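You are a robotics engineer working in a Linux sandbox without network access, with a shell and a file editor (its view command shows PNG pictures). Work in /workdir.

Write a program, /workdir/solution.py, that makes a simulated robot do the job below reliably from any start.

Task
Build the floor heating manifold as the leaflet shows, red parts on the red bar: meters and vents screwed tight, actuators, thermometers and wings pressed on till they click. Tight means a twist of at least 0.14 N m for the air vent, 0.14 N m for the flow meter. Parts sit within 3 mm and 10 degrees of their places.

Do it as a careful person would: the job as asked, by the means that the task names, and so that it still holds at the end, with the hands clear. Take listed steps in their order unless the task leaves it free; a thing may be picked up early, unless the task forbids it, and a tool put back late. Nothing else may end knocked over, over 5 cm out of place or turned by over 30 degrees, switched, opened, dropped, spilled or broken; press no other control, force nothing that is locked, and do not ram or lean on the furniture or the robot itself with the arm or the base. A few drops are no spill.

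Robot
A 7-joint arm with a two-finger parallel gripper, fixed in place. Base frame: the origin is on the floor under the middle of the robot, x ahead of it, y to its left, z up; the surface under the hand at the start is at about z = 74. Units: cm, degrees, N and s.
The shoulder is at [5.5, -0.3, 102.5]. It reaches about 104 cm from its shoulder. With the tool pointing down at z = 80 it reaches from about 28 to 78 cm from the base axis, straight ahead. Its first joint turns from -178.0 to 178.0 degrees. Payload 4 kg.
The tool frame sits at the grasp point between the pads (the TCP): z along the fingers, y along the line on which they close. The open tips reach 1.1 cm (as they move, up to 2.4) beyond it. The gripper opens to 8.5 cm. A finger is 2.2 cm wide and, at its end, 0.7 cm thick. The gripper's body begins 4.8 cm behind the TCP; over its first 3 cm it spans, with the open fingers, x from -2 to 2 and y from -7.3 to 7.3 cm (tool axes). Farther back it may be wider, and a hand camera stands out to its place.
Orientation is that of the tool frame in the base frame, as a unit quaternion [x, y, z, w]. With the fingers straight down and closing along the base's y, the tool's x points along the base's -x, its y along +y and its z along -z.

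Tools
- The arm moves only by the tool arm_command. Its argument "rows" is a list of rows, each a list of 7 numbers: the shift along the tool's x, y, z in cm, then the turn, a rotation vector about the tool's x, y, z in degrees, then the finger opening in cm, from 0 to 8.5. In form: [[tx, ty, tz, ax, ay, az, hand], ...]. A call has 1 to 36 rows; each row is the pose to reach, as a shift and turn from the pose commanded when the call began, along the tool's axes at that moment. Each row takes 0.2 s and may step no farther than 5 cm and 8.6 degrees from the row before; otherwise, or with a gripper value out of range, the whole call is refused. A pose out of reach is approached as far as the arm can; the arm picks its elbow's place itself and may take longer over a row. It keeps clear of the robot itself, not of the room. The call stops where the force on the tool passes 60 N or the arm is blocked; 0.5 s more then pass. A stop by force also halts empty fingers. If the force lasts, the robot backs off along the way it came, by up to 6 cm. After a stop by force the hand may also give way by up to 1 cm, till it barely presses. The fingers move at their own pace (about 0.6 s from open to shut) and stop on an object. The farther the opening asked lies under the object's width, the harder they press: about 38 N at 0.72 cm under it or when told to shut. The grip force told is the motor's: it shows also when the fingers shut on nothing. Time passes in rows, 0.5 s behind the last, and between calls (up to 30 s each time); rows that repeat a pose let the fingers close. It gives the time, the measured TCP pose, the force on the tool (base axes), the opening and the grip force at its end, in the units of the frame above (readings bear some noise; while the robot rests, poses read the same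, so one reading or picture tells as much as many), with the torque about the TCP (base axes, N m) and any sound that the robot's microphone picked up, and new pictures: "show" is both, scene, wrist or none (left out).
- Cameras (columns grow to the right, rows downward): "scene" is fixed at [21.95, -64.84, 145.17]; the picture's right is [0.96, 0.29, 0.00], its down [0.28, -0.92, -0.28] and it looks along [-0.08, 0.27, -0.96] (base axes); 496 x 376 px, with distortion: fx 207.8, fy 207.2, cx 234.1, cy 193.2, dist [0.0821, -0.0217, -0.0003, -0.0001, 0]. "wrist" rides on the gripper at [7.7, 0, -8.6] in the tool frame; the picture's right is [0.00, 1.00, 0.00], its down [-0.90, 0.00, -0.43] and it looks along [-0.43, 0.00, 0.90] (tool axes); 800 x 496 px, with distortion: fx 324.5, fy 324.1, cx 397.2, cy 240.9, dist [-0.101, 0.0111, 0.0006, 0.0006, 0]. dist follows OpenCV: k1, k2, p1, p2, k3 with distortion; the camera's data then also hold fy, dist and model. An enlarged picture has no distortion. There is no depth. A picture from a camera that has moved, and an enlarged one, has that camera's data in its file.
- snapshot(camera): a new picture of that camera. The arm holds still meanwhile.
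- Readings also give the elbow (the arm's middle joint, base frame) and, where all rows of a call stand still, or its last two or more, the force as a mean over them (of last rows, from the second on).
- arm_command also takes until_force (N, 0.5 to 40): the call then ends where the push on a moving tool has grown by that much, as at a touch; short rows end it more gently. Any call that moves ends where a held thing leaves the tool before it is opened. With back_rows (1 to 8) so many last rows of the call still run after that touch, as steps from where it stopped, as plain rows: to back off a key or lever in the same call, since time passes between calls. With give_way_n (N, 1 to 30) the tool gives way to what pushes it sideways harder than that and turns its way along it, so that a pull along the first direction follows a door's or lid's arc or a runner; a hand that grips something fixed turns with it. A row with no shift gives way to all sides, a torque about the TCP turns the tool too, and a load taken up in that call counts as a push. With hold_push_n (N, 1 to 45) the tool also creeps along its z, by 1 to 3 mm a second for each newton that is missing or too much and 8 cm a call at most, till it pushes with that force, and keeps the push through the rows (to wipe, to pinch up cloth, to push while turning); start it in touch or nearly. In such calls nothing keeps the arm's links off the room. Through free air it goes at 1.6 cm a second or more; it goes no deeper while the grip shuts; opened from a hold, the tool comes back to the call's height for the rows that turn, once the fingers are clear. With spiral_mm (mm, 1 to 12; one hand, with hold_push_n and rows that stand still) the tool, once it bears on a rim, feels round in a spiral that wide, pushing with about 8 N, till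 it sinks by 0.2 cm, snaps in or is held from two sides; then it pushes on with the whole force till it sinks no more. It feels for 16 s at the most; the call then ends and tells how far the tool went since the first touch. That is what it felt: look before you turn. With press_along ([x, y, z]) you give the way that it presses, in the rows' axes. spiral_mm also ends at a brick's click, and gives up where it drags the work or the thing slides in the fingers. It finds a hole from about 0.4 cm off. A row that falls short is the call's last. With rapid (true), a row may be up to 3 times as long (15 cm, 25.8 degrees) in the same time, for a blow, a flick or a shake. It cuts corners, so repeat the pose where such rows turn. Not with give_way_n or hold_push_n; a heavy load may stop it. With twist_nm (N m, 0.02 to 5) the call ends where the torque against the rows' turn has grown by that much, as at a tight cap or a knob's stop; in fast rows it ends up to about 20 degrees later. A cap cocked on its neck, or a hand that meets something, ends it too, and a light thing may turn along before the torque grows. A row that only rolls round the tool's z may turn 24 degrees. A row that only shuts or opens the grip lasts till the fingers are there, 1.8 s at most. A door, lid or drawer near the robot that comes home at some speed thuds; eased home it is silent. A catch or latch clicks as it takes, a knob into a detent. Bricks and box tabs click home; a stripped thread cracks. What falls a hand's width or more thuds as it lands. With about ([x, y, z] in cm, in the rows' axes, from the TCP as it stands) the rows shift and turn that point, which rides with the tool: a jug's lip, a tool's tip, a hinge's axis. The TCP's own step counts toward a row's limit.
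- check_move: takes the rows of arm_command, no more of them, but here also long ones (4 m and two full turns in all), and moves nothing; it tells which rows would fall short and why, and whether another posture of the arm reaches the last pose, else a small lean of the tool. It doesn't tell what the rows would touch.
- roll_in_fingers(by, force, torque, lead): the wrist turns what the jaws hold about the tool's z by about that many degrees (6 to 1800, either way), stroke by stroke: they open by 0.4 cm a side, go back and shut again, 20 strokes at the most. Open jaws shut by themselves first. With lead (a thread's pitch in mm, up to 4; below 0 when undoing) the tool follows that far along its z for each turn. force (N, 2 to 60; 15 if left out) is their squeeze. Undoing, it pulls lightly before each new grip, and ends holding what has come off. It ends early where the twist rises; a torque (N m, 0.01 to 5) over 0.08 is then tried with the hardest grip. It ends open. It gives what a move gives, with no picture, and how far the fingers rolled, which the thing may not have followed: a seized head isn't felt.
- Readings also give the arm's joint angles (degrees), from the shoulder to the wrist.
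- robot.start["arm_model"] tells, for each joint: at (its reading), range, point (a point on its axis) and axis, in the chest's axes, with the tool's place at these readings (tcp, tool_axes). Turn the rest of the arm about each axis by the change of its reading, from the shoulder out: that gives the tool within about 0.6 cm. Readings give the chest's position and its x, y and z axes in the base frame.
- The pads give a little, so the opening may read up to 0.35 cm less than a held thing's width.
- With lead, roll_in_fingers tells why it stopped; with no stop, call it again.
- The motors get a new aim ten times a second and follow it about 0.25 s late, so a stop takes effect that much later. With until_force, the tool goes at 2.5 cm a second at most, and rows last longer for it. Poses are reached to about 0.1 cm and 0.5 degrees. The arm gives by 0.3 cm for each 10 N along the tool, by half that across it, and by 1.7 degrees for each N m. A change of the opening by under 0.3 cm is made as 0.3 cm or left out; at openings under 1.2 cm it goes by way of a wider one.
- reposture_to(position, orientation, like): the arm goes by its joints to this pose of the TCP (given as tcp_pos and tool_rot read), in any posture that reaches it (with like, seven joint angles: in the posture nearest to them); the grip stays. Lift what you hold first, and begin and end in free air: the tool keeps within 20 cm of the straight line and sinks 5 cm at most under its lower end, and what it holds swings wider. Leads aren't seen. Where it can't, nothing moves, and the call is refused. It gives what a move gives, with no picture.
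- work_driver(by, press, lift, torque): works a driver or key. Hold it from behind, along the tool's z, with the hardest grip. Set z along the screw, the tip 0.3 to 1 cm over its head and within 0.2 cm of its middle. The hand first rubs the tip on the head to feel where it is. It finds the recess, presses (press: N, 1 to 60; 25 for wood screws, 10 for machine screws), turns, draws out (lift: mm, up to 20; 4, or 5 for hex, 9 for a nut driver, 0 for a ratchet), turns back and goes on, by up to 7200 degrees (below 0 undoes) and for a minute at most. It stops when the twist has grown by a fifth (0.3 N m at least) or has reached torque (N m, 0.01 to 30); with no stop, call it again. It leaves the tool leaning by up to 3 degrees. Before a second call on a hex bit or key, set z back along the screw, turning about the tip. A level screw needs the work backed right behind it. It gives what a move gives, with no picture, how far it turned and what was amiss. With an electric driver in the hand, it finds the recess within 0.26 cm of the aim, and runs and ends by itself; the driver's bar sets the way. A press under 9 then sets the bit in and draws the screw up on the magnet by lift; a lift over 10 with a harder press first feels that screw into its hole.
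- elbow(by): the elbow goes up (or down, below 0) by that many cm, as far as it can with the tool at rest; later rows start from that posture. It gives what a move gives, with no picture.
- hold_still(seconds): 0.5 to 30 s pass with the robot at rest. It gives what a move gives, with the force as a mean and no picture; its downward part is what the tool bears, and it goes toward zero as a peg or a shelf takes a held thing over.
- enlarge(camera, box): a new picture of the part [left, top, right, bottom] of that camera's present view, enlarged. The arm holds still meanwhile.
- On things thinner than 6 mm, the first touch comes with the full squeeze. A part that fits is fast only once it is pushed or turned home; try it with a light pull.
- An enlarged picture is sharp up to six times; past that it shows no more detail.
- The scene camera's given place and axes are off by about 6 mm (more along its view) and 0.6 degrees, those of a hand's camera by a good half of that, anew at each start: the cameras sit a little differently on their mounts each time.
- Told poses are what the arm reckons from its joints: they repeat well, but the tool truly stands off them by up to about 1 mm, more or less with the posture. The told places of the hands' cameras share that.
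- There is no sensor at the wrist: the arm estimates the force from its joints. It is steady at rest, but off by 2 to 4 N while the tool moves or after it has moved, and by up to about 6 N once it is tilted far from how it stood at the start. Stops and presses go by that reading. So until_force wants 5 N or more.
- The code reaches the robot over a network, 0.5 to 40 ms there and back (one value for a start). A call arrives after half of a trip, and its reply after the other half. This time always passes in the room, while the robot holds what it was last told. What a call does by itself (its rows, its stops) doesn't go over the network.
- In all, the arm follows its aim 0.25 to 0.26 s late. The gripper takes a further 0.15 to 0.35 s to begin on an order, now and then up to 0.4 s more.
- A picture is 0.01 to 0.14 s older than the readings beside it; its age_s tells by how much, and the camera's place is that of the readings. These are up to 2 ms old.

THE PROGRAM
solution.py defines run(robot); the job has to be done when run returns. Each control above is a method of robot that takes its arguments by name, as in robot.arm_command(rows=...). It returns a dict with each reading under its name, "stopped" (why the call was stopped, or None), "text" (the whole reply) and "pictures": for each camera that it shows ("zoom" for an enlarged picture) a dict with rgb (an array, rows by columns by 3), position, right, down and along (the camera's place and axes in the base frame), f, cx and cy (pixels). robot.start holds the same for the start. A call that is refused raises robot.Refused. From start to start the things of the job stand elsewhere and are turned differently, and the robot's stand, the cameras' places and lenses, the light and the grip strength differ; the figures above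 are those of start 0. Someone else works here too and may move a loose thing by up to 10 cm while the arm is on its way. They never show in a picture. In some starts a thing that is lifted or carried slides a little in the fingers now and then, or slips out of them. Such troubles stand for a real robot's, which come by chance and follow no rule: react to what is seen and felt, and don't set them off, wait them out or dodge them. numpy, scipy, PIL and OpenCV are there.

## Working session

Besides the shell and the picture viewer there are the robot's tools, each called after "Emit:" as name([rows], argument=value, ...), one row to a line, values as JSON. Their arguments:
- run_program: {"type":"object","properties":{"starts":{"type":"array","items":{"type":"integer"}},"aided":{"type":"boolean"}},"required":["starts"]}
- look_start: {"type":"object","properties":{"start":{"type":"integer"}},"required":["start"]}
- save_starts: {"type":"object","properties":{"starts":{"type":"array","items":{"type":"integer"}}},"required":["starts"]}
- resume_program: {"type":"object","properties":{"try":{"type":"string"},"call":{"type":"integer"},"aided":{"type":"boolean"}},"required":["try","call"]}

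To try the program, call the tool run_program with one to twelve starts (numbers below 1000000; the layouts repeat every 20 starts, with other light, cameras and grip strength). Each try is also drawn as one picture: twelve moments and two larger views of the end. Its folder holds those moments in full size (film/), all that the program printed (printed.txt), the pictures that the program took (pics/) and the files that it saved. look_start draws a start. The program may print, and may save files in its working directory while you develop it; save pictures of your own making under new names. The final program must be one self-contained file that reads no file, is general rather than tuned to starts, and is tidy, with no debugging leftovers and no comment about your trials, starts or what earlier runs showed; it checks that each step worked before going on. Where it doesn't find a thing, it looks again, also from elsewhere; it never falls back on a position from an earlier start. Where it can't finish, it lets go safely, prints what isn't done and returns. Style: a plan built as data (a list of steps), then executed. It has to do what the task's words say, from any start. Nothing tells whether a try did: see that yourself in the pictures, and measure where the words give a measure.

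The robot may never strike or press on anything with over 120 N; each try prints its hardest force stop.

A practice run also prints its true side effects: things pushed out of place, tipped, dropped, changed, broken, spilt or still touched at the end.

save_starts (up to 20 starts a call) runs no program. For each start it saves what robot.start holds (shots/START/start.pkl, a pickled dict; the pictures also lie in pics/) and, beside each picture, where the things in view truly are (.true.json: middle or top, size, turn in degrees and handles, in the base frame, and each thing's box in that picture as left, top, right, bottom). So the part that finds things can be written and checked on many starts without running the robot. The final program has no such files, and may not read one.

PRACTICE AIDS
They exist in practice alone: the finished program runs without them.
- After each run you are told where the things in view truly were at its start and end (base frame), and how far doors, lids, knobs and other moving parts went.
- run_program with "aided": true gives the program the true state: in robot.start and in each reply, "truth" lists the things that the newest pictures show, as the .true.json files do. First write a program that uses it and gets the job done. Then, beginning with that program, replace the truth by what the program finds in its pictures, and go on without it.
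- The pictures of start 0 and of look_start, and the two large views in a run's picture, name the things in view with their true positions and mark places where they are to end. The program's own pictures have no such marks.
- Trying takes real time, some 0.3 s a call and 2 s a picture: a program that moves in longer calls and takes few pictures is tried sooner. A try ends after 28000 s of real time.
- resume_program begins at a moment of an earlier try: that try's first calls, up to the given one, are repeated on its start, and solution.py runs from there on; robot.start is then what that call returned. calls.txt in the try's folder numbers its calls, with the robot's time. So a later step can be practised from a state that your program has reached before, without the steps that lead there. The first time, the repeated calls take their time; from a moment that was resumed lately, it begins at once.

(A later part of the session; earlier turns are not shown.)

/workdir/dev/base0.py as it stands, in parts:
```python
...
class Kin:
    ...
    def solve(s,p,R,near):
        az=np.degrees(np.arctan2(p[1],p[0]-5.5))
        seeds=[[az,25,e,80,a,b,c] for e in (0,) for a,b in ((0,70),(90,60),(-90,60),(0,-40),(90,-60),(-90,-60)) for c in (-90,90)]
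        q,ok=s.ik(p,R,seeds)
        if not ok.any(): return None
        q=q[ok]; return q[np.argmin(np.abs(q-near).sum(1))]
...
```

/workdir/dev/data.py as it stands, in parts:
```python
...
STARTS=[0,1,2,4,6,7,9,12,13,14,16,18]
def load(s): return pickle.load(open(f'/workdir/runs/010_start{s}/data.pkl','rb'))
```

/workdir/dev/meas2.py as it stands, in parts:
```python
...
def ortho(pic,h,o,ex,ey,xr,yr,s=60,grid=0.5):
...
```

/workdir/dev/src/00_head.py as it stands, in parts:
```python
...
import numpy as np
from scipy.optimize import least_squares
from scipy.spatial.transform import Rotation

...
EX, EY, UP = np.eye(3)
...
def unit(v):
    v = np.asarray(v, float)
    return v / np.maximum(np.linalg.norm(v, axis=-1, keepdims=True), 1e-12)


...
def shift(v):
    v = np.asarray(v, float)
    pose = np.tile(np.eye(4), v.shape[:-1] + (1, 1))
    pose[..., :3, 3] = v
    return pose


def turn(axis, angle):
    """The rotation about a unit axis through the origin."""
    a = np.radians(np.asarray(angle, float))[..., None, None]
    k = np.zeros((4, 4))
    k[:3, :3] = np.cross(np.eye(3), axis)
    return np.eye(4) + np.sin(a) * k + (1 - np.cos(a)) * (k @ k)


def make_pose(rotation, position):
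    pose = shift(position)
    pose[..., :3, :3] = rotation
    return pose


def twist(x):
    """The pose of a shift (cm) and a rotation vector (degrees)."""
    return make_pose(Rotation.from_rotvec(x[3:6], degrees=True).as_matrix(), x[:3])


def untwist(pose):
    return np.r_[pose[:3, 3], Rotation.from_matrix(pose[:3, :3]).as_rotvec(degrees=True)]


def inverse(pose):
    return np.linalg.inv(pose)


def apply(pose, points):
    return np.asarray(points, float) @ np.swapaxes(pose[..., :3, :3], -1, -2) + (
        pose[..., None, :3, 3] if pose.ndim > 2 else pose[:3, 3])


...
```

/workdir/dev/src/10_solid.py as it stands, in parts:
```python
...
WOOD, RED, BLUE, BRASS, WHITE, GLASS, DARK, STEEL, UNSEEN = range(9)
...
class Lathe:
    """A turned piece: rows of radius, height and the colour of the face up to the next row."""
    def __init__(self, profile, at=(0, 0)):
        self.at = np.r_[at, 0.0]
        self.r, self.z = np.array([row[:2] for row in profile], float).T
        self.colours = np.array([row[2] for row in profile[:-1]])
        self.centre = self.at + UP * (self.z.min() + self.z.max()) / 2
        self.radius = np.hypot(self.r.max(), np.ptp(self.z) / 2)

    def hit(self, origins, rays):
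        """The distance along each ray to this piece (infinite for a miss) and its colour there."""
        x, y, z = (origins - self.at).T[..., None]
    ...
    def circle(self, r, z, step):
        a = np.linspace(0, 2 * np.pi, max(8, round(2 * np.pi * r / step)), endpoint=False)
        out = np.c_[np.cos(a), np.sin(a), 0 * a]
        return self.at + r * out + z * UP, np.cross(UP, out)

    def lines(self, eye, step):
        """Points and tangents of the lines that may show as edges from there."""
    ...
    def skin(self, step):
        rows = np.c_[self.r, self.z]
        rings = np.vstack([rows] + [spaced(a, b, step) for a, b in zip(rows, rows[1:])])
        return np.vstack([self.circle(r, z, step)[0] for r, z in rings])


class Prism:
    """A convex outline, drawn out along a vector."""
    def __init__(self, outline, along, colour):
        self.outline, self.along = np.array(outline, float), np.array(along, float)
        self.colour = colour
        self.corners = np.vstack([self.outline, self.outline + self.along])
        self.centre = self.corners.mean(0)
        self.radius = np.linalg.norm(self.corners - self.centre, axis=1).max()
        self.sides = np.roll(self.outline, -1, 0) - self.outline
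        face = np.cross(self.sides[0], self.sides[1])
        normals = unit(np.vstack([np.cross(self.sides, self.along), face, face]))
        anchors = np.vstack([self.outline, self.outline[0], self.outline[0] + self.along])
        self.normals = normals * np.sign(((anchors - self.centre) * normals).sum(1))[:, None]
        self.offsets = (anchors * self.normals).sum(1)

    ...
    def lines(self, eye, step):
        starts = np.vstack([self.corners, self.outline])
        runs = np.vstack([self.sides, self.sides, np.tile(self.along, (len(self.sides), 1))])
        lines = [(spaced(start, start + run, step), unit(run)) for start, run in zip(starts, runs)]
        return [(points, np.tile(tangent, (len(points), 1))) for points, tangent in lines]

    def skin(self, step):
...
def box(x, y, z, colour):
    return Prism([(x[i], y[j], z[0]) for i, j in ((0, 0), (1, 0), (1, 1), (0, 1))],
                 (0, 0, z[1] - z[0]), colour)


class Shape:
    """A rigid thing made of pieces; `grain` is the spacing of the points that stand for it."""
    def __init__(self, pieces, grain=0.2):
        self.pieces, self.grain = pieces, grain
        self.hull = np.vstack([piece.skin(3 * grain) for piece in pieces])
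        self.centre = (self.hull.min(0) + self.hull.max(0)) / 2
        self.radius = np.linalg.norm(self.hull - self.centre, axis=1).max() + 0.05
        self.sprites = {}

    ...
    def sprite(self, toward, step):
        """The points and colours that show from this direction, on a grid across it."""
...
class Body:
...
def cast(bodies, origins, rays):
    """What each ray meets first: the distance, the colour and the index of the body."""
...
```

Emit:
run_program(starts=[0], aided=true)

```text
start 0: the program ran to its end; ended at 28 s after 11 calls; force stops 0; side effects: none; picture: runs/011_start0/film.png
truly, at the start (base frame, cm): heating manifold middle [34.0, -44.9, 78.1], turned -134.0 degrees; locking ring middle [60.2, -18.7, 75.2], turned 127.0 degrees; valve insert middle [8.2, -58.3, 76.0], turned 91.0 degrees; locking ring middle [54.4, -9.9, 75.2], turned -119.0 degrees; valve insert middle [2.9, -67.1, 76.0], turned 16.0 degrees; valve insert middle [-0.7, -62.5, 76.0], turned -123.0 degrees; locking ring middle [47.0, -24.0, 75.2], turned -135.0 degrees; air vent middle [43.8, -13.0, 76.2], turned 163.0 degrees; flow meter middle [62.4, -31.8, 75.2], turned -169.0 degrees; pipe thermometer middle [41.7, -18.8, 76.0], turned -135.0 degrees; air vent middle [24.0, -71.4, 75.6], turned 27.0 degrees; pipe thermometer middle [-8.2, -58.6, 75.5], turned -64.0 degrees; valve actuator middle [6.7, -75.3, 77.4], turned -135.0 degrees; valve wing middle [12.1, -73.6, 75.5], turned 136.0 degrees; valve actuator middle [17.0, -58.7, 76.6], turned 176.0 degrees; flow meter middle [54.9, -23.1, 75.8], turned 29.0 degrees
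truly, at the end (base frame, cm): heating manifold middle [34.0, -44.9, 78.1], turned -134.0 degrees; locking ring middle [60.2, -18.7, 75.2], turned 127.0 degrees; valve insert middle [8.2, -58.3, 76.0], turned 91.0 degrees; locking ring middle [54.4, -9.9, 75.2], turned -119.0 degrees; valve insert middle [2.9, -67.1, 76.0], turned 16.0 degrees; valve insert middle [-0.7, -62.5, 76.0], turned -123.0 degrees; locking ring middle [47.0, -24.0, 75.2], turned -135.0 degrees; air vent middle [43.8, -13.0, 76.2], turned 163.0 degrees; flow meter middle [62.4, -31.8, 75.2], turned -169.0 degrees; pipe thermometer middle [41.7, -18.8, 76.0], turned -135.0 degrees; air vent middle [24.0, -71.4, 75.6], turned 27.0 degrees; pipe thermometer middle [-8.2, -58.6, 75.5], turned -64.0 degrees; valve actuator middle [6.7, -75.3, 77.4], turned -135.0 degrees; valve wing middle [12.1, -73.6, 75.5], turned 136.0 degrees; valve actuator middle [17.0, -58.7, 76.6], turned 176.0 degrees; flow meter middle [54.9, -23.1, 75.8], turned 29.0 degrees
[[[ -79.   21.    0.  126. -167.   53.  173.]
  [ -79.   21.    0.  126.   13.  -53.   -7.]]] [[ 1.82394454 19.30441443]]
[[[ -79.   21.    0.  126. -167.   53.  -97.]
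  [ -79.   21.    0.  126.   13.  -53.   83.]]] [[ 7.61933956 19.31058468]]
[[[ -79.   21.    0.  126. -167.   53.   -7.]
  [ -79.   21.    0.  126.   13.  -53.  173.]]] [[7.60463943 1.93003748]]
```

```bash
cd /workdir; python3 - <<'E'
import sys; sys.path.insert(0,'dev')
from meas2 import *
d=pickle.load(open('runs/011_start0/data.pkl','rb')); ims=[]
for v in d:
    T=v['tool']; print(v['roll'],v['gap'],v['pic']['rgb'].shape)
    ax=T[:3,1] if v['roll']!=90 else T[:3,0]
    v['pic']['rgb']=(255*(v['pic']['rgb']/255.)**0.55).astype(np.uint8)
    ims.append(ortho(v['pic'],np.zeros(7),T[:3,3],T[:3,2],ax,(-24,4),(-11,11),32,1))
while len(ims)<4: ims.append(ims[0]*0)
cv2.imwrite('v/a.png',np.vstack([np.hstack(ims[:2]),np.hstack(ims[2:])]))
E
```

```text
180 8.5 (375, 496, 3)
180 3.33 (375, 496, 3)
90 3.33 (375, 496, 3)
0 3.33 (375, 496, 3)
```

View /workdir/v/a.png

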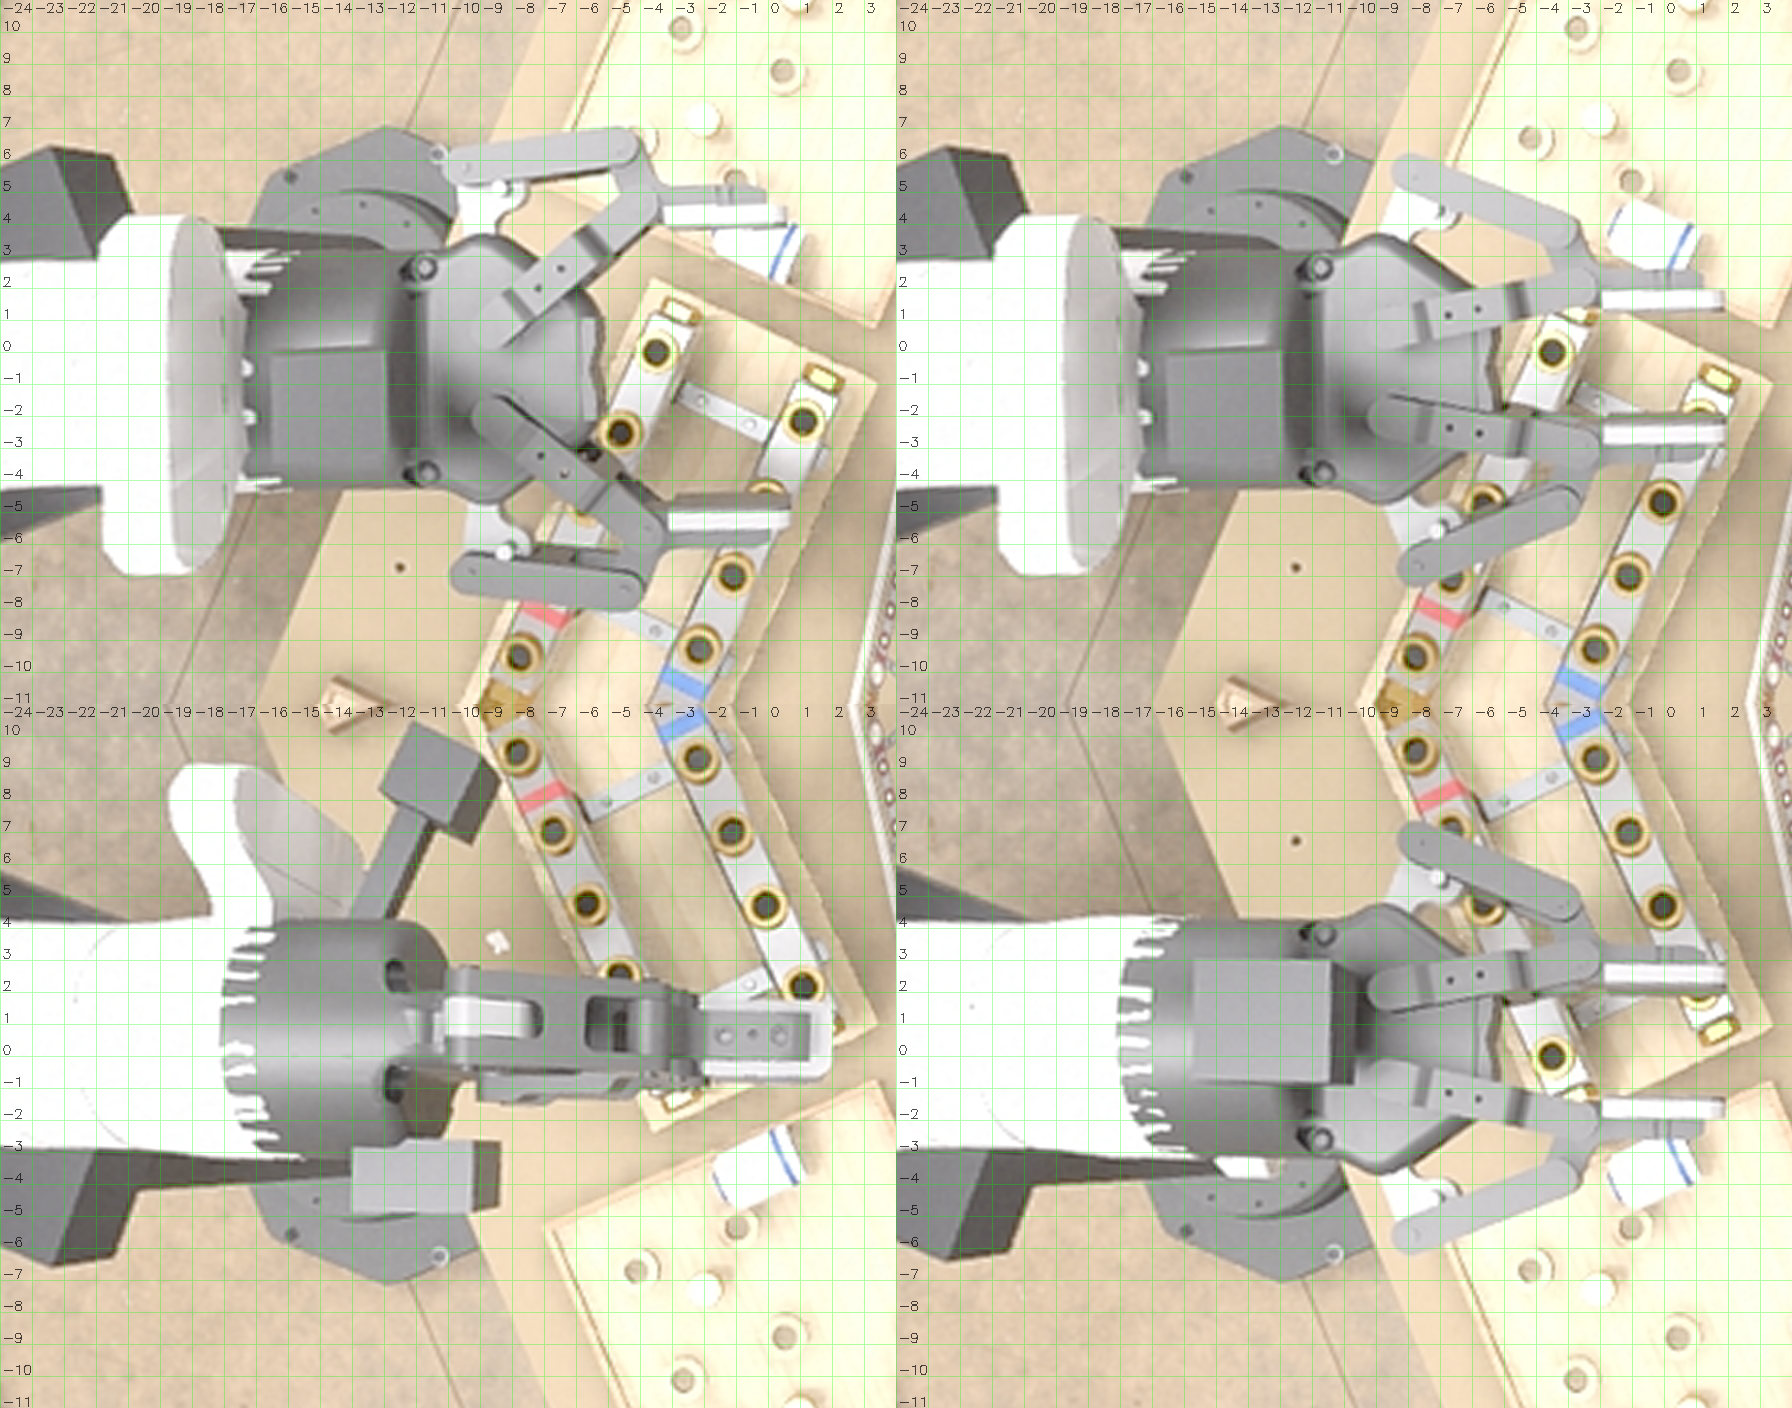

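```bash
cd /workdir; cat > dev/src/20_things.py <<'E'
# ---------------------------------------------------------------------------------------------
# The things of the job and the hand. A part's origin is the middle of its underside, z its axis.
# ---------------------------------------------------------------------------------------------

def thermometer_shape(colour):
    return Shape([Lathe([(0, 0, STEEL), (0.8, 0, STEEL), (0.8, 1.1, colour), (2, 1.1, colour),
                         (2, 2.6, colour), (1.85, 2.76, colour), (1.72, 2.76, WHITE), (0, 2.76)])])


def wing_shape(colour):
    plate = [(0.8, 0.45), (2.4, 0.95), (2.7, 1.45), (2.7, 1.95), (2.2, 2.3), (1.6, 2.2), (0.8, 1.5)]
    hub = Lathe([(0.4, 0.7, colour), (0.4, 0, colour), (0.95, 0, colour), (0.95, 1.55, colour),
                 (0.4, 1.55, STEEL), (0.4, 1.7, STEEL), (0, 1.7)])
    return Shape([hub] + [Prism([(side * x, -0.25, z) for x, z in plate], 0.5 * EY, colour)
                          for side in (1, -1)])


def manifold_shape():
    pieces = [box((-19, 14), (-8.5, 8.5), (0, 1.4), WOOD)]
    for y, colour in ((-BAR, RED), (BAR, BLUE)):
        def bar(start, end, half, bevel, shade):
            corners = [(half, half - bevel), (half - bevel, half), (bevel - half, half),
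                       (-half, half - bevel)]
            corners += [(-a, -b) for a, b in corners]
            return Prism([(start, y + a, 5.1 + b) for a, b in corners], (end - start) * EX, shade)

        pieces += [bar(-12.8, 12.5, 1.7, 0.35, STEEL), bar(-8.25, -7.15, 1.73, 0.35, colour),
                   bar(-18.9, -12.8, 1.6, 0.85, BRASS), bar(12.5, 13.4, 1.3, 0.6, BRASS),
                   box((-8.8, -7.2), (y - 1.9, y + 1.9), (1.4, 3.6), UNSEEN),
                   box((7.2, 8.8), (y - 1.9, y + 1.9), (1.4, 3.6), UNSEEN),
                   Lathe([(1, 6.5, BRASS), (1, 7.1, BRASS), (0.35, 7.1, STEEL), (0.35, 8.2, STEEL),
                          (0, 8.2)], (STEM, y))]
        pieces += [Lathe([(1.35, 6.8, BRASS), (1.35, 7.7, BRASS), (0.846, 7.67, DARK),
                          (0.846, 6.9, DARK), (0, 6.9)], (x, y))
                   for x in (FIRST_PORT, *MIDDLE_PORTS, END_PORT)]
    return Shape(pieces, 0.3)


BAR, STEM, FIRST_PORT, MIDDLE_PORTS, END_PORT = 5.0, -16.0, -10.5, (-5.0, 0.0, 5.0), 10.5
MANIFOLD = manifold_shape()
METER = Shape([Lathe([(0, 0, BRASS), (0.8, 0, BRASS), (0.8, 0.8, BRASS), (1.22, 0.8, BRASS),
                      (1.22, 2.3, BRASS), (0.8, 2.3, GLASS), (0.8, 6.1, GLASS), (0, 6.1)])])
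RING = Shape([Lathe([(0.86, 0, RED), (1.47, 0, RED), (1.47, 1.3, RED), (0.86, 1.3, RED), (0.86, 0)])])
INSERT = Shape([Lathe([(0, 0, BRASS), (0.8, 0, BRASS), (0.8, 0.8, BRASS), (1.15, 0.8, BRASS),
                       (1.15, 2.15, BRASS), (1.05, 2.25, BRASS), (0.25, 2.25, STEEL),
                       (0.25, 2.9, STEEL), (0, 2.9)])])
VENT = Shape([Lathe([(0, 0, BRASS), (0.8, 0, BRASS), (0.8, 0.9, BRASS), (1.3, 0.9, BRASS),
                     (1.6, 1.2, BRASS), (1.6, 4.4, BRASS), (1.3, 4.85, BRASS), (0.5, 4.85, DARK),
                     (0.5, 5.7, DARK), (0, 5.7)])])
ACTUATOR = Shape([Lathe([(0, 1.6, WHITE), (1.3, 1.6, WHITE), (1.3, 0, WHITE), (2, 0, WHITE),
                         (2, 0.5, BLUE), (2, 0.9, WHITE), (2, 4.8, WHITE), (1.7, 5.2, WHITE),
                         (1.08, 5.2, BLUE), (1.08, 5.6, BLUE), (0, 5.6)])])
THERMOMETER = {colour: thermometer_shape(colour) for colour in (RED, BLUE)}
WING = {colour: wing_shape(colour) for colour in (RED, BLUE)}


def tip_reach(gap):
    """How far the fingertips stand beyond the TCP at this opening."""
    return np.sqrt(5.75 ** 2 - (gap / 2 - 0.55) ** 2) - 3.3


def finger_pieces(gap):
    """The pads with their brackets, and the links behind them."""
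    face, tip = gap / 2, tip_reach(gap)

    def slab(outline, half):
        return [Prism([(-half, side * y, z) for y, z in outline], 2 * half * EX, UNSEEN)
                for side in (1, -1)]

    def strip(inner, outer, front, back):
        return [(face + inner, tip - front), (face + outer, tip - front),
                (face + outer, tip - back), (face + inner, tip - back)]

    pads = slab(strip(0, 0.75, 0, 3.9), 1.1) + slab(strip(0.75, 1.3, 0.65, 3.9), 0.8)
    links = slab([(face + 0.1, tip - 3.9), (face + 1.45, tip - 3.9), (face + 2.9, tip - 4.55),
                  (face + 3.15, tip - 5.1), (7.0, -7.3), (7.0, -9.0), (1.0, -9.0)], 1.4)
    links += slab([(face + 0.1, tip - 4.0), (face + 1.35, tip - 4.0), (2.2, -8.5), (0.7, -8.5)], 1.95)
    return pads, links


HAND_BODY = [box((-1.95, 1.95), (-1.9, 1.9), (-9.7, -4.8), UNSEEN),
             Lathe([(0, -9.6, UNSEEN), (3.8, -9.6, UNSEEN), (3.8, -24, UNSEEN), (4.7, -27)]),
             box((3.5, 9.8), (-2.2, 2.2), (-12.5, -8.0), UNSEEN),
             box((-5.5, -3.2), (-1.8, 1.8), (-12.8, -8.3), UNSEEN),
             box((3.5, 8.7), (-4.8, 4.8), (-18.4, -13), UNSEEN)]


@lru_cache(maxsize=32)
def finger_shape(gap):
    pads, links = finger_pieces(gap)
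    return Shape(pads + links, 0.4)


E
cat > dev/src/30_vision.py <<'E'
# ---------------------------------------------------------------------------------------------
# Pictures: colour evidence, outline fitting and searching
# ---------------------------------------------------------------------------------------------

def ramp(x, zero, one):
    return np.clip((x - zero) / (one - zero), 0, 1)


def tones(rgb):
    """Logarithmic redness, yellowness and brightness of each pixel."""
    r, g, b = np.moveaxis(np.log(cv2.GaussianBlur(rgb.astype(np.float32), (0, 0), 0.7) + 8), -1, 0)
    return r - g, g - b, np.maximum(r, g)


def table_tint(pictures):
    """The commonest wood-like redness and yellowness: the table's, in the present light."""
    us, vs = np.arange(0.0, 0.34, 0.01), np.arange(0.14, 0.46, 0.01)
    counts = sum(np.histogram2d(*[tone.ravel() for tone in tones(picture["rgb"])[:2]], [us, vs])[0]
                 for picture in pictures)
    i, j = np.unravel_index(gaussian_filter(counts, 1.5).argmax(), counts.shape)
    return us[i] + 0.005, vs[j] + 0.005


class View:
    """An enlarged picture with its camera; `eye` holds the corrections that all views share."""

    def __init__(self, picture, eye, fingers):
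        axes = np.array([picture["right"], picture["down"], picture["along"]]).T
        self.told = make_pose(Rotation.from_matrix(axes).as_matrix(), picture["position"])
        self.rgb, self.eye, self.fingers = picture["rgb"], eye, fingers
        self.focal, self.middle = picture["f"], np.array([picture["cx"], picture["cy"]])
        self.size = np.array(self.rgb.shape[1::-1])

    @property
    def pose(self):
        return self.told @ self.eye.mount

    @property
    def origin(self):
        return self.pose[:3, 3]

    def pixels(self, seen):
        """Pixel places of points given in the camera's frame."""
        return self.middle + self.focal * seen[..., :2] / np.maximum(seen[..., 2:], 1e-3)

    def project(self, points):
        return self.pixels(apply(inverse(self.pose), points))

    def rays(self, pixels):
        flat = (pixels - self.middle) / self.focal
        return unit(np.c_[flat, np.ones(len(flat))] @ self.pose[:3, :3].T)

    def on_plane(self, pixels, height):
        rays = self.rays(pixels)
        return self.origin + rays * (height - self.origin[2]) / np.minimum(rays[:, 2:], -1e-3)

    def within(self, pixels, border=2):
        return ((pixels >= border) & (pixels <= self.size - 1 - border)).all(-1)

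    def read(self, image, pixels):
        pixels = np.clip(pixels, -9, 9999).astype(np.float32)
        return cv2.remap(image, pixels[..., 0], pixels[..., 1], cv2.INTER_LINEAR,
                         borderMode=cv2.BORDER_REPLICATE)

    def balanced(self):
        u, v, light = tones(self.rgb)
        return u - self.eye.tint[0], v - self.eye.tint[1], light - np.percentile(light[::4, ::4], 65)

    @cached_property
    def votes(self):
        """For each colour and pixel: from -100 (surely not) to 100 (surely that colour)."""
        u, v, light = self.balanced()
        red = np.minimum(ramp(u - v, 0.3, 0.6), ramp(v, 0.1, 0.0))
        blue = ramp(-u - v, 0.6, 0.95)
        brass = np.minimum(ramp(v - 1.2 * u, 0.06, 0.22), ramp(v, 0.02, 0.16))
        dark = np.minimum(ramp(light, -0.5, -0.9), 1 - np.maximum(np.maximum(red, blue), brass))
        grey = np.minimum(ramp(v, -0.06, -0.16), 1 - blue)
        white = np.minimum(np.minimum(ramp(v, -0.08, -0.2), 1 - np.maximum(red, blue)), 1 - dark)
        wood = 1 - np.max([red, blue, brass, dark, grey], 0)
        glare = 0.5 * ramp(self.rgb[..., 1].astype(np.float32), 225, 250) * (1 - blue)
        shares = [wood, red, blue, np.maximum(brass, glare), white, np.maximum(grey, 0.6 * dark),
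                  np.maximum(dark, 0.4 * grey), 0.4 + 0.35 * grey]
        votes = np.zeros((UNSEEN + 1, *u.shape), np.int8)
        votes[:UNSEEN, 1:-1, 1:-1] = 200 * np.array(shares)[:, 1:-1, 1:-1] - 100
        votes[:, self.covered([self.fingers], 0.15)] = 0
        return votes

    def covered(self, bodies, margin=0.0):
        """The pixels that these bodies cover, their wooden pieces left out."""
        mask = np.zeros(self.rgb.shape[:2], np.uint8)
        for body in bodies:
            into_view = inverse(self.pose) @ body.pose
            for piece, points in zip(body.shape.pieces, body.shape.hulls):
                seen = apply(into_view, points)
                seen = seen[seen[:, 2] > 2]
                if len(seen) > 2 and getattr(piece, "colour", None) != WOOD:
                    rim = cv2.convexHull(np.clip(self.pixels(seen), -9000, 9000).round().astype(np.int32))
                    cv2.fillConvexPoly(mask, rim, 1)
                    width = 2 * margin * self.focal / np.median(seen[:, 2])
                    cv2.polylines(mask, [rim], True, 1, int(np.clip(width, 1, 99)))
        return mask > 0


@dataclass
class Eye:
    """What is learnt about the hand camera: its true seat on the hand and the light's tint."""
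    mount: np.ndarray
    tint: tuple = (0.16, 0.28)


class Outline:
    """The visible colour borders of some bodies in a view, and the picture's edges near them."""
    SAMPLES = 49

    def __init__(self, view, bodies, others, reach, step=None):
        self.view = view
        scene = [*bodies, *others, view.fingers]
        points, tangents = [], []
        for body in bodies:
            eye = apply(inverse(body.pose), view.origin)
            for piece in body.shape.pieces:
                for line, along in piece.lines(eye, step or body.shape.grain):
                    points.append(apply(body.pose, line))
                    tangents.append(along @ body.pose[:3, :3].T)
        points, tangents = np.vstack(points), np.vstack(tangents)
        pixels = view.project(points)
        shown = view.within(pixels, 5)
        points, tangents, pixels = points[shown], tangents[shown], pixels[shown]
        depth = np.linalg.norm(points - view.origin, axis=1)
        run = view.project(points + 0.01 * tangents) - pixels
        normals = unit(run) @ [[0, 1], [-1, 0]]
        scale = view.focal / depth
        aside = 0.05 * scale[:, None] * normals
        far, colour, _ = cast(scene, view.origin,
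                              view.rays(np.vstack([pixels, pixels - aside, pixels + aside])))
        far, (_, before, after) = far[:len(points)], colour.reshape(3, -1)
        keep = ((far > depth - 0.08) & (before != after) & (np.maximum(before, after) < UNSEEN)
                & (np.linalg.norm(run, axis=1) > 0.003 * scale))
        self.points, self.pixels, self.normals = points[keep], pixels[keep], normals[keep]
        self.scale, self.colours = scale[keep], (before[keep], after[keep])
        span = max(reach * np.median(self.scale), 4.0) if keep.any() else 4.0
        self.offsets = np.linspace(-span, span, self.SAMPLES)
        self.strength = self.edge_strength() if keep.any() else np.zeros((0, self.SAMPLES))

    def edge_strength(self):
        """Along each normal: how sharply the colour changes, the more if in the expected way."""
        view, pitch = self.view, self.offsets[1] - self.offsets[0]
        line = self.pixels[:, None] + self.offsets[:, None] * self.normals[:, None]
        along = 1.2 * self.normals[:, None, ::-1] * [1, -1]
        image = view.rgb.astype(np.float32)
        colour = sum(view.read(image, line + k * along) for k in (-1, 0, 1)) / 3
        blur = max(0.8 / pitch, 0.7)
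        change = np.linalg.norm(gaussian_filter1d(colour, blur, 1, order=1, mode="nearest"), axis=2)
        change *= max(1.3 / pitch, 1.0) / (np.median(colour, (1, 2))[:, None] + 40)

        def votes(colours, side):
            at = line + side * max(2.0, pitch) * self.normals[:, None]
            x, y = np.moveaxis(np.clip(at.round(), 0, view.size - 1).astype(int), -1, 0)
            return view.votes[colours[:, None], y, x] / 200

        before, after = self.colours
        expected = np.maximum(votes(before, -1) - votes(before, 1), votes(after, 1) - votes(after, -1))
        return change * (0.3 + 0.7 * gaussian_filter1d(np.clip(expected, 0, 1), 2 * blur, 1))

    def misses(self, motion, mount):
        """How far, in pixels along the normals, the moved borders lie from where they were."""
        seen = apply(inverse(self.view.pose @ mount) @ motion, self.points)
        return ((self.view.pixels(seen) - self.pixels) * self.normals).sum(1)

    def edges(self, expected, width):
        """The best edge near each expected offset, and its weight."""
        rows = np.arange(len(expected))
        peaks = np.zeros_like(self.strength)
        middle = self.strength[:, 1:-1]
        peaks[:, 1:-1] = middle * ((middle >= self.strength[:, :-2]) & (middle > self.strength[:, 2:]))
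        peaks = peaks / (peaks + 0.12) * np.exp(-0.5 * ((self.offsets - expected[:, None]) / width) ** 2)
        best = np.clip(peaks.argmax(1), 1, self.SAMPLES - 2)
        a, b, c = (self.strength[rows, best + k] for k in (-1, 0, 1))
        between = np.clip(0.5 * (a - c) / (a - 2 * b + c - 1e-9), -0.5, 0.5)
        weight = ramp(b, 0.008, 0.05) * (peaks[rows, best] > 0)
        return self.offsets[best] + between * (self.offsets[1] - self.offsets[0]), weight


def match(outlines, move, spread, prior=None):
    """The parameters for which `move` (a motion and a camera shift) lays outlines on their edges.

    Returns them with the share of the outline that has found an edge.
    """
    spread = np.asarray(spread, float)
    prior = np.zeros(len(spread)) if prior is None else prior
    outlines = [outline for outline in outlines if len(outline.points)]
    if not outlines:
        return prior, 0.0

    def misses(x):
        return np.concatenate([outline.misses(*move(x)) for outline in outlines])

    x = np.zeros(len(spread))
    slope = np.array([misses(1e-3 * row) for row in np.eye(len(x))]).T / 1e-3
    scale = np.concatenate([outline.scale for outline in outlines])
    span = np.concatenate([np.full(len(outline.points), outline.offsets[-1]) for outline in outlines])
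    ends = np.cumsum([len(outline.points) for outline in outlines])[:-1]
    noise = np.hypot(0.5, 0.012 * scale)
    for share in (0.7, 0.5, 0.35, 0.25, 0.18, 0.12, 0.12):
        now, width = misses(x), np.maximum(share * span, 2 * noise)
        found = [outline.edges(part, wide[:, None])
                 for outline, part, wide in zip(outlines, np.split(now, ends), np.split(width, ends))]
        wanted, sure = (np.concatenate(column) for column in zip(*found))
        step = np.zeros(len(x))
        for _ in range(3):
            left = wanted - now - slope @ step
            weight = 0.2 * sure / noise ** 2 / (1 + (left / (0.5 * width)) ** 2) ** 2
            step = np.linalg.solve(slope.T @ (slope * weight[:, None]) + np.diag(spread ** -2),
                                   slope.T @ (weight * (wanted - now)) + (prior - x) / spread ** 2)
        x += step
    return x, float(np.mean((sure > 0.3) & (np.abs(left) < 2.5 * noise)))


FREE = np.array([1.0, 1.0, 1.0, 15.0, 15.0, 15.0])
LEVEL = np.array([1.0, 1.0, 0.01, 0.01, 0.01, 5.0])


def fit(views, bodies, others=(), spread=FREE, reaches=(0.4, 0.15), axes=np.eye(3), step=None):
    """Moves the bodies, as one, onto their edges; returns the share of outline that matched.

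    `spread` tells how far they may be off: shifts along, and turns about, the given axes.
    """
    frame = make_pose(axes, bodies[0].centre)
    total, share = np.zeros(6), 0.0

    def move(x):
        return frame @ twist(total + x) @ inverse(frame @ twist(total)), np.eye(4)

    for reach in reaches:
        outlines = [Outline(view, bodies, others, reach, step) for view in views]
        x, share = match(outlines, move, spread, -total)
        motion = move(x)[0]
        total = total + x
        for body in bodies:
            body.pose = motion @ body.pose
    return share


def support(views, votes, shape, poses, step):
    """For like poses of a shape: the votes for its colours, and the most that there could be."""
    poses = poses.reshape(-1, 4, 4)
    got, most = np.zeros((2, len(poses)))
    for view, ballot in zip(views, votes):
        into_view = (inverse(view.pose) @ poses).astype(np.float32)
        centres = into_view[:, :3, :3] @ shape.centre + into_view[:, :3, 3]
        points, colours = shape.sprite(-centres.mean(0) @ into_view[:, :3, :3].mean(0), step)
        points, colours = points[colours != WOOD], colours[colours != WOOD]
        x, y, z = np.moveaxis(into_view[:, :3, :3] @ points.T + into_view[:, :3, 3:], 1, 0)
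        z = np.float32(view.focal) / np.maximum(z, 1)
        x = np.clip(x * z + np.float32(view.middle[0] + 0.5), 0, view.size[0] - 1).astype(np.int32)
        y = np.clip(y * z + np.float32(view.middle[1] + 0.5), 0, view.size[1] - 1).astype(np.int32)
        cast_votes = ballot[colours, y, x]
        area = (step * view.focal / np.maximum(centres[:, 2], 1)) ** 2
        got += area * cast_votes.sum(1) / 100
        most += area * np.count_nonzero(cast_votes, axis=1)
    return got, most


def settle(views, votes, body, spread, step, table=None, rounds=7):
    """Moves a body to where its colours get the most votes; returns them and their share."""
    draws = np.random.default_rng(0).normal(size=(rounds, 70, 6))
    draws[:, 0] = 0
    spread = np.array(spread, float)
    for draw in draws:
        frame, x = shift(body.centre), draw * spread
        poses = frame @ twist(x) @ inverse(frame) @ body.pose
        score, most = support(views, votes, body.shape, poses, step)
        if table is not None:
            foot = (poses[:, 2, :3] @ body.shape.hull.T).min(1) + poses[:, 2, 3] - table
            score = score - 0.3 * most * np.maximum(np.maximum(-foot, foot - 1.5), 0)
        best = x[np.argsort(-score)[:8]]
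        body.pose = frame @ twist(best.mean(0)) @ inverse(frame) @ body.pose
        spread = 0.45 * spread + 0.55 * np.sqrt((best ** 2).mean(0))
    score, most = support(views, votes, body.shape, body.pose, step)
    return score[0], score[0] / max(most[0], 1)


def votes_without(views, bodies, margin=0.2):
    """The views' votes, with none cast where these bodies show."""
    return [np.where(view.covered(bodies, margin), np.int8(0), view.votes) for view in views]


E
python3 - <<'E'
p='/workdir/dev/src/00_head.py'; s=open(p).read()
s=s.replace("from scipy.optimize import least_squares\n","from scipy.ndimage import gaussian_filter, gaussian_filter1d\n")
s=s.replace("Rotation.from_rotvec(x[3:6], degrees=True).as_matrix(), x[:3])","Rotation.from_rotvec(x[..., 3:], degrees=True).as_matrix(), x[..., :3])")
open(p,'w').write(s)
p='/workdir/dev/src/10_solid.py'; s=open(p).read()
s=s.replace("        self.hull = np.vstack([piece.skin(3 * grain) for piece in pieces])\n","        self.hulls = [piece.hull for piece in pieces]\n        self.hull = np.vstack(self.hulls)\n")
s=s.replace("np.ptp(self.z) / 2)\n\n    def hit","np.ptp(self.z) / 2)\n        self.hull = np.vstack([self.circle(r, z, 0.4)[0] for r, z in zip(self.r, self.z)])\n\n    def hit")
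s=s.replace("self.corners","self.hull")
open(p,'w').write(s)
E
cat > dev/lib.py <<'E'
import os,glob,sys,time,pickle
os.environ['OMP_NUM_THREADS']=os.environ['OPENBLAS_NUM_THREADS']='1'
for _f in sorted(glob.glob('/workdir/dev/src/*.py')): exec(compile(open(_f).read(),_f,'exec'))
np.set_printoptions(precision=2,suppress=True,linewidth=200)
STARTS=[0,1,2,4,6,7,9,12,13,14,16,18]
def load(s): return pickle.load(open(f'/workdir/runs/010_start{s}/data.pkl','rb'))
def mkview(d,eye): return View(d['pic'],eye,Body(finger_shape(round(min(d.get('gap',8.5),8.5),1)),d['tool'] if 'tool' in d else make_pose(Rotation.from_quat(d['rot']).as_matrix(),d['tcp']) ))
def draw(view,bodies,others=(),zoom=1,each=True,im=None,step=None):
    im=cv2.resize(view.rgb[...,::-1],None,fx=zoom,fy=zoom,interpolation=cv2.INTER_CUBIC) if im is None else im
    o=Outline(view,list(bodies),list(others),0.2,step)
    for p in o.pixels: cv2.circle(im,tuple((((p+.5)*zoom-.5)*8).round().astype(int).tolist()),8,(0,255,0),-1,cv2.LINE_AA,3)
    return im
def grid(ims,cols,path='/workdir/v/a.png'):
    h=max(i.shape[0] for i in ims); w=max(i.shape[1] for i in ims)
    ims=[np.pad(i,((0,h-i.shape[0]),(0,w-i.shape[1]),(0,0))) for i in ims]
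    while len(ims)%cols: ims.append(ims[0]*0)
    cv2.imwrite(path,np.vstack([np.hstack(ims[k:k+cols]) for k in range(0,len(ims),cols)]))
def ortho(view,o,ex,ey,xr,yr,s=40,g=1):
    X,Y=np.meshgrid(np.arange(xr[0],xr[1],1/s),np.arange(yr[1],yr[0],-1/s))
    im=view.read(view.rgb[...,::-1].copy(),view.project(o+X[...,None]*ex+Y[...,None]*ey)); ov=im.copy()
    for a in np.arange(np.ceil(xr[0]/g)*g,xr[1],g):
        k=int(round((a-xr[0])*s)); cv2.line(ov,(k,0),(k,5000),(0,255,0),1)
        if a%1==0: cv2.putText(im,'%d'%a,(k+2,12),0,0.4,(0,0,0),1)
    for a in np.arange(np.ceil(yr[0]/g)*g,yr[1],g):
        k=int(round((yr[1]-a)*s)); cv2.line(ov,(0,k),(5000,k),(0,255,0),1)
        if a%1==0: cv2.putText(im,'%d'%a,(2,k-2),0,0.4,(0,0,0),1)
    return cv2.addWeighted(im,0.75,ov,0.25,0)
E
cat > dev/t1.py <<'E'
exec(open('/workdir/dev/lib.py').read())
def calibrate(views,man,eye):
    for reach in (0.8,0.4,0.15):
        frame=shift(man.centre)
        def move(x): return frame@twist(np.r_[x[:3],0,0,x[3]])@inverse(frame),twist(x[4:])
        outs=[Outline(v,[man],[],reach) for v in views]
        x,share=match(outs,move,[1,1,.1,5,.6,.6,.6,.7,.7,.7],np.r_[0,0,74-man.pose[2,3],0,-untwist(eye.mount)])
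        m,e=move(x); man.pose=m@man.pose; eye.mount=eye.mount@e
    return share
cal={}
for s in STARTS:
    D=load(s); t0=time.time(); eye=Eye(np.eye(4),table_tint([d['pic'] for d in D['data'] if d['tag'][0] in('pan','cal')]))
    M=[t for t in D['truth'] if t['name']=='heating manifold'][0]
    man=Body(MANIFOLD,shift([*M['centre'][:2],74])@turn(UP,M['yaw'])@shift([2.5,0,0])); p0=man.pose.copy()
    views=[mkview(d,eye) for d in D['data'] if d['tag'][0]=='cal']
    sh=calibrate(views,man,eye)
    print(s,np.array(eye.tint),'%.2f'%sh,untwist(inverse(p0)@man.pose),untwist(eye.mount),'%.1fs'%(time.time()-t0))
    cal[s]=(eye.mount,eye.tint,man.pose)
    if s==7: grid([draw(v,[man]) for v in views],2)
pickle.dump(cal,open('/workdir/dev/cal.pkl','wb'))
E
python3 dev/t1.py
```

```text
0 [0.18 0.28] 0.70 [-0.04  0.07 -0.12  0.    0.   -0.13] [ 0.03 -0.13  0.15  0.21  0.05  0.08] 1.2s
1 [0.18 0.36] 0.45 [ 0.   -0.12  0.23  0.    0.   -0.99] [ 0.36  0.61  0.23  1.59 -0.43  0.99] 1.1s
2 [0.18 0.28] 0.68 [-0.05 -0.04 -0.02  0.    0.    0.18] [ 0.15 -0.08 -0.65 -0.02  0.24 -0.28] 1.1s
4 [0.08 0.23] 0.70 [-0.12 -0.09 -0.06  0.    0.    0.21] [-0.01  0.27 -0.88  0.02  0.13 -0.38] 1.1s
6 [0.17 0.25] 0.71 [-0.04 -0.01 -0.02  0.    0.   -0.31] [ 0.34  0.23 -1.31 -0.28 -0.47  0.56] 1.0s
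7 [0.15 0.27] 0.66 [ 0.09  0.1   0.01  0.    0.   -0.11] [ 0.12  0.03 -0.26 -0.17 -0.18  0.2 ] 1.1s
9 [0.23 0.31] 0.72 [ 0.07 -0.08 -0.01  0.    0.   -0.17] [ 0.21 -0.05  0.35 -0.28  0.24 -0.13] 1.0s
12 [0.14 0.28] 0.67 [0.22 0.07 0.18 0.   0.   0.69] [ 0.18 -0.24  0.06 -0.1  -0.01 -0.32] 1.0s
13 [0.15 0.29] 0.41 [ 0.05 -0.06  0.15  0.    0.   -0.01] [-0.11  0.   -0.34  0.36 -0.02  0.06] 1.1s
14 [0.18 0.36] 0.72 [-0.06 -0.05 -0.05  0.    0.   -0.32] [ 0.48 -0.11 -0.97 -0.49 -0.1  -0.21] 1.0s
16 [0.07 0.23] 0.66 [ 0.14 -0.04 -0.08  0.    0.   -0.06] [ 0.03 -0.34 -0.16 -0.35 -0.54 -0.27] 1.0s
18 [0.12 0.28] 0.67 [ 0.06 -0.24  0.01  0.    0.   -1.59] [-0.04  0.25 -0.27  0.33 -0.59  1.14] 1.0s
```

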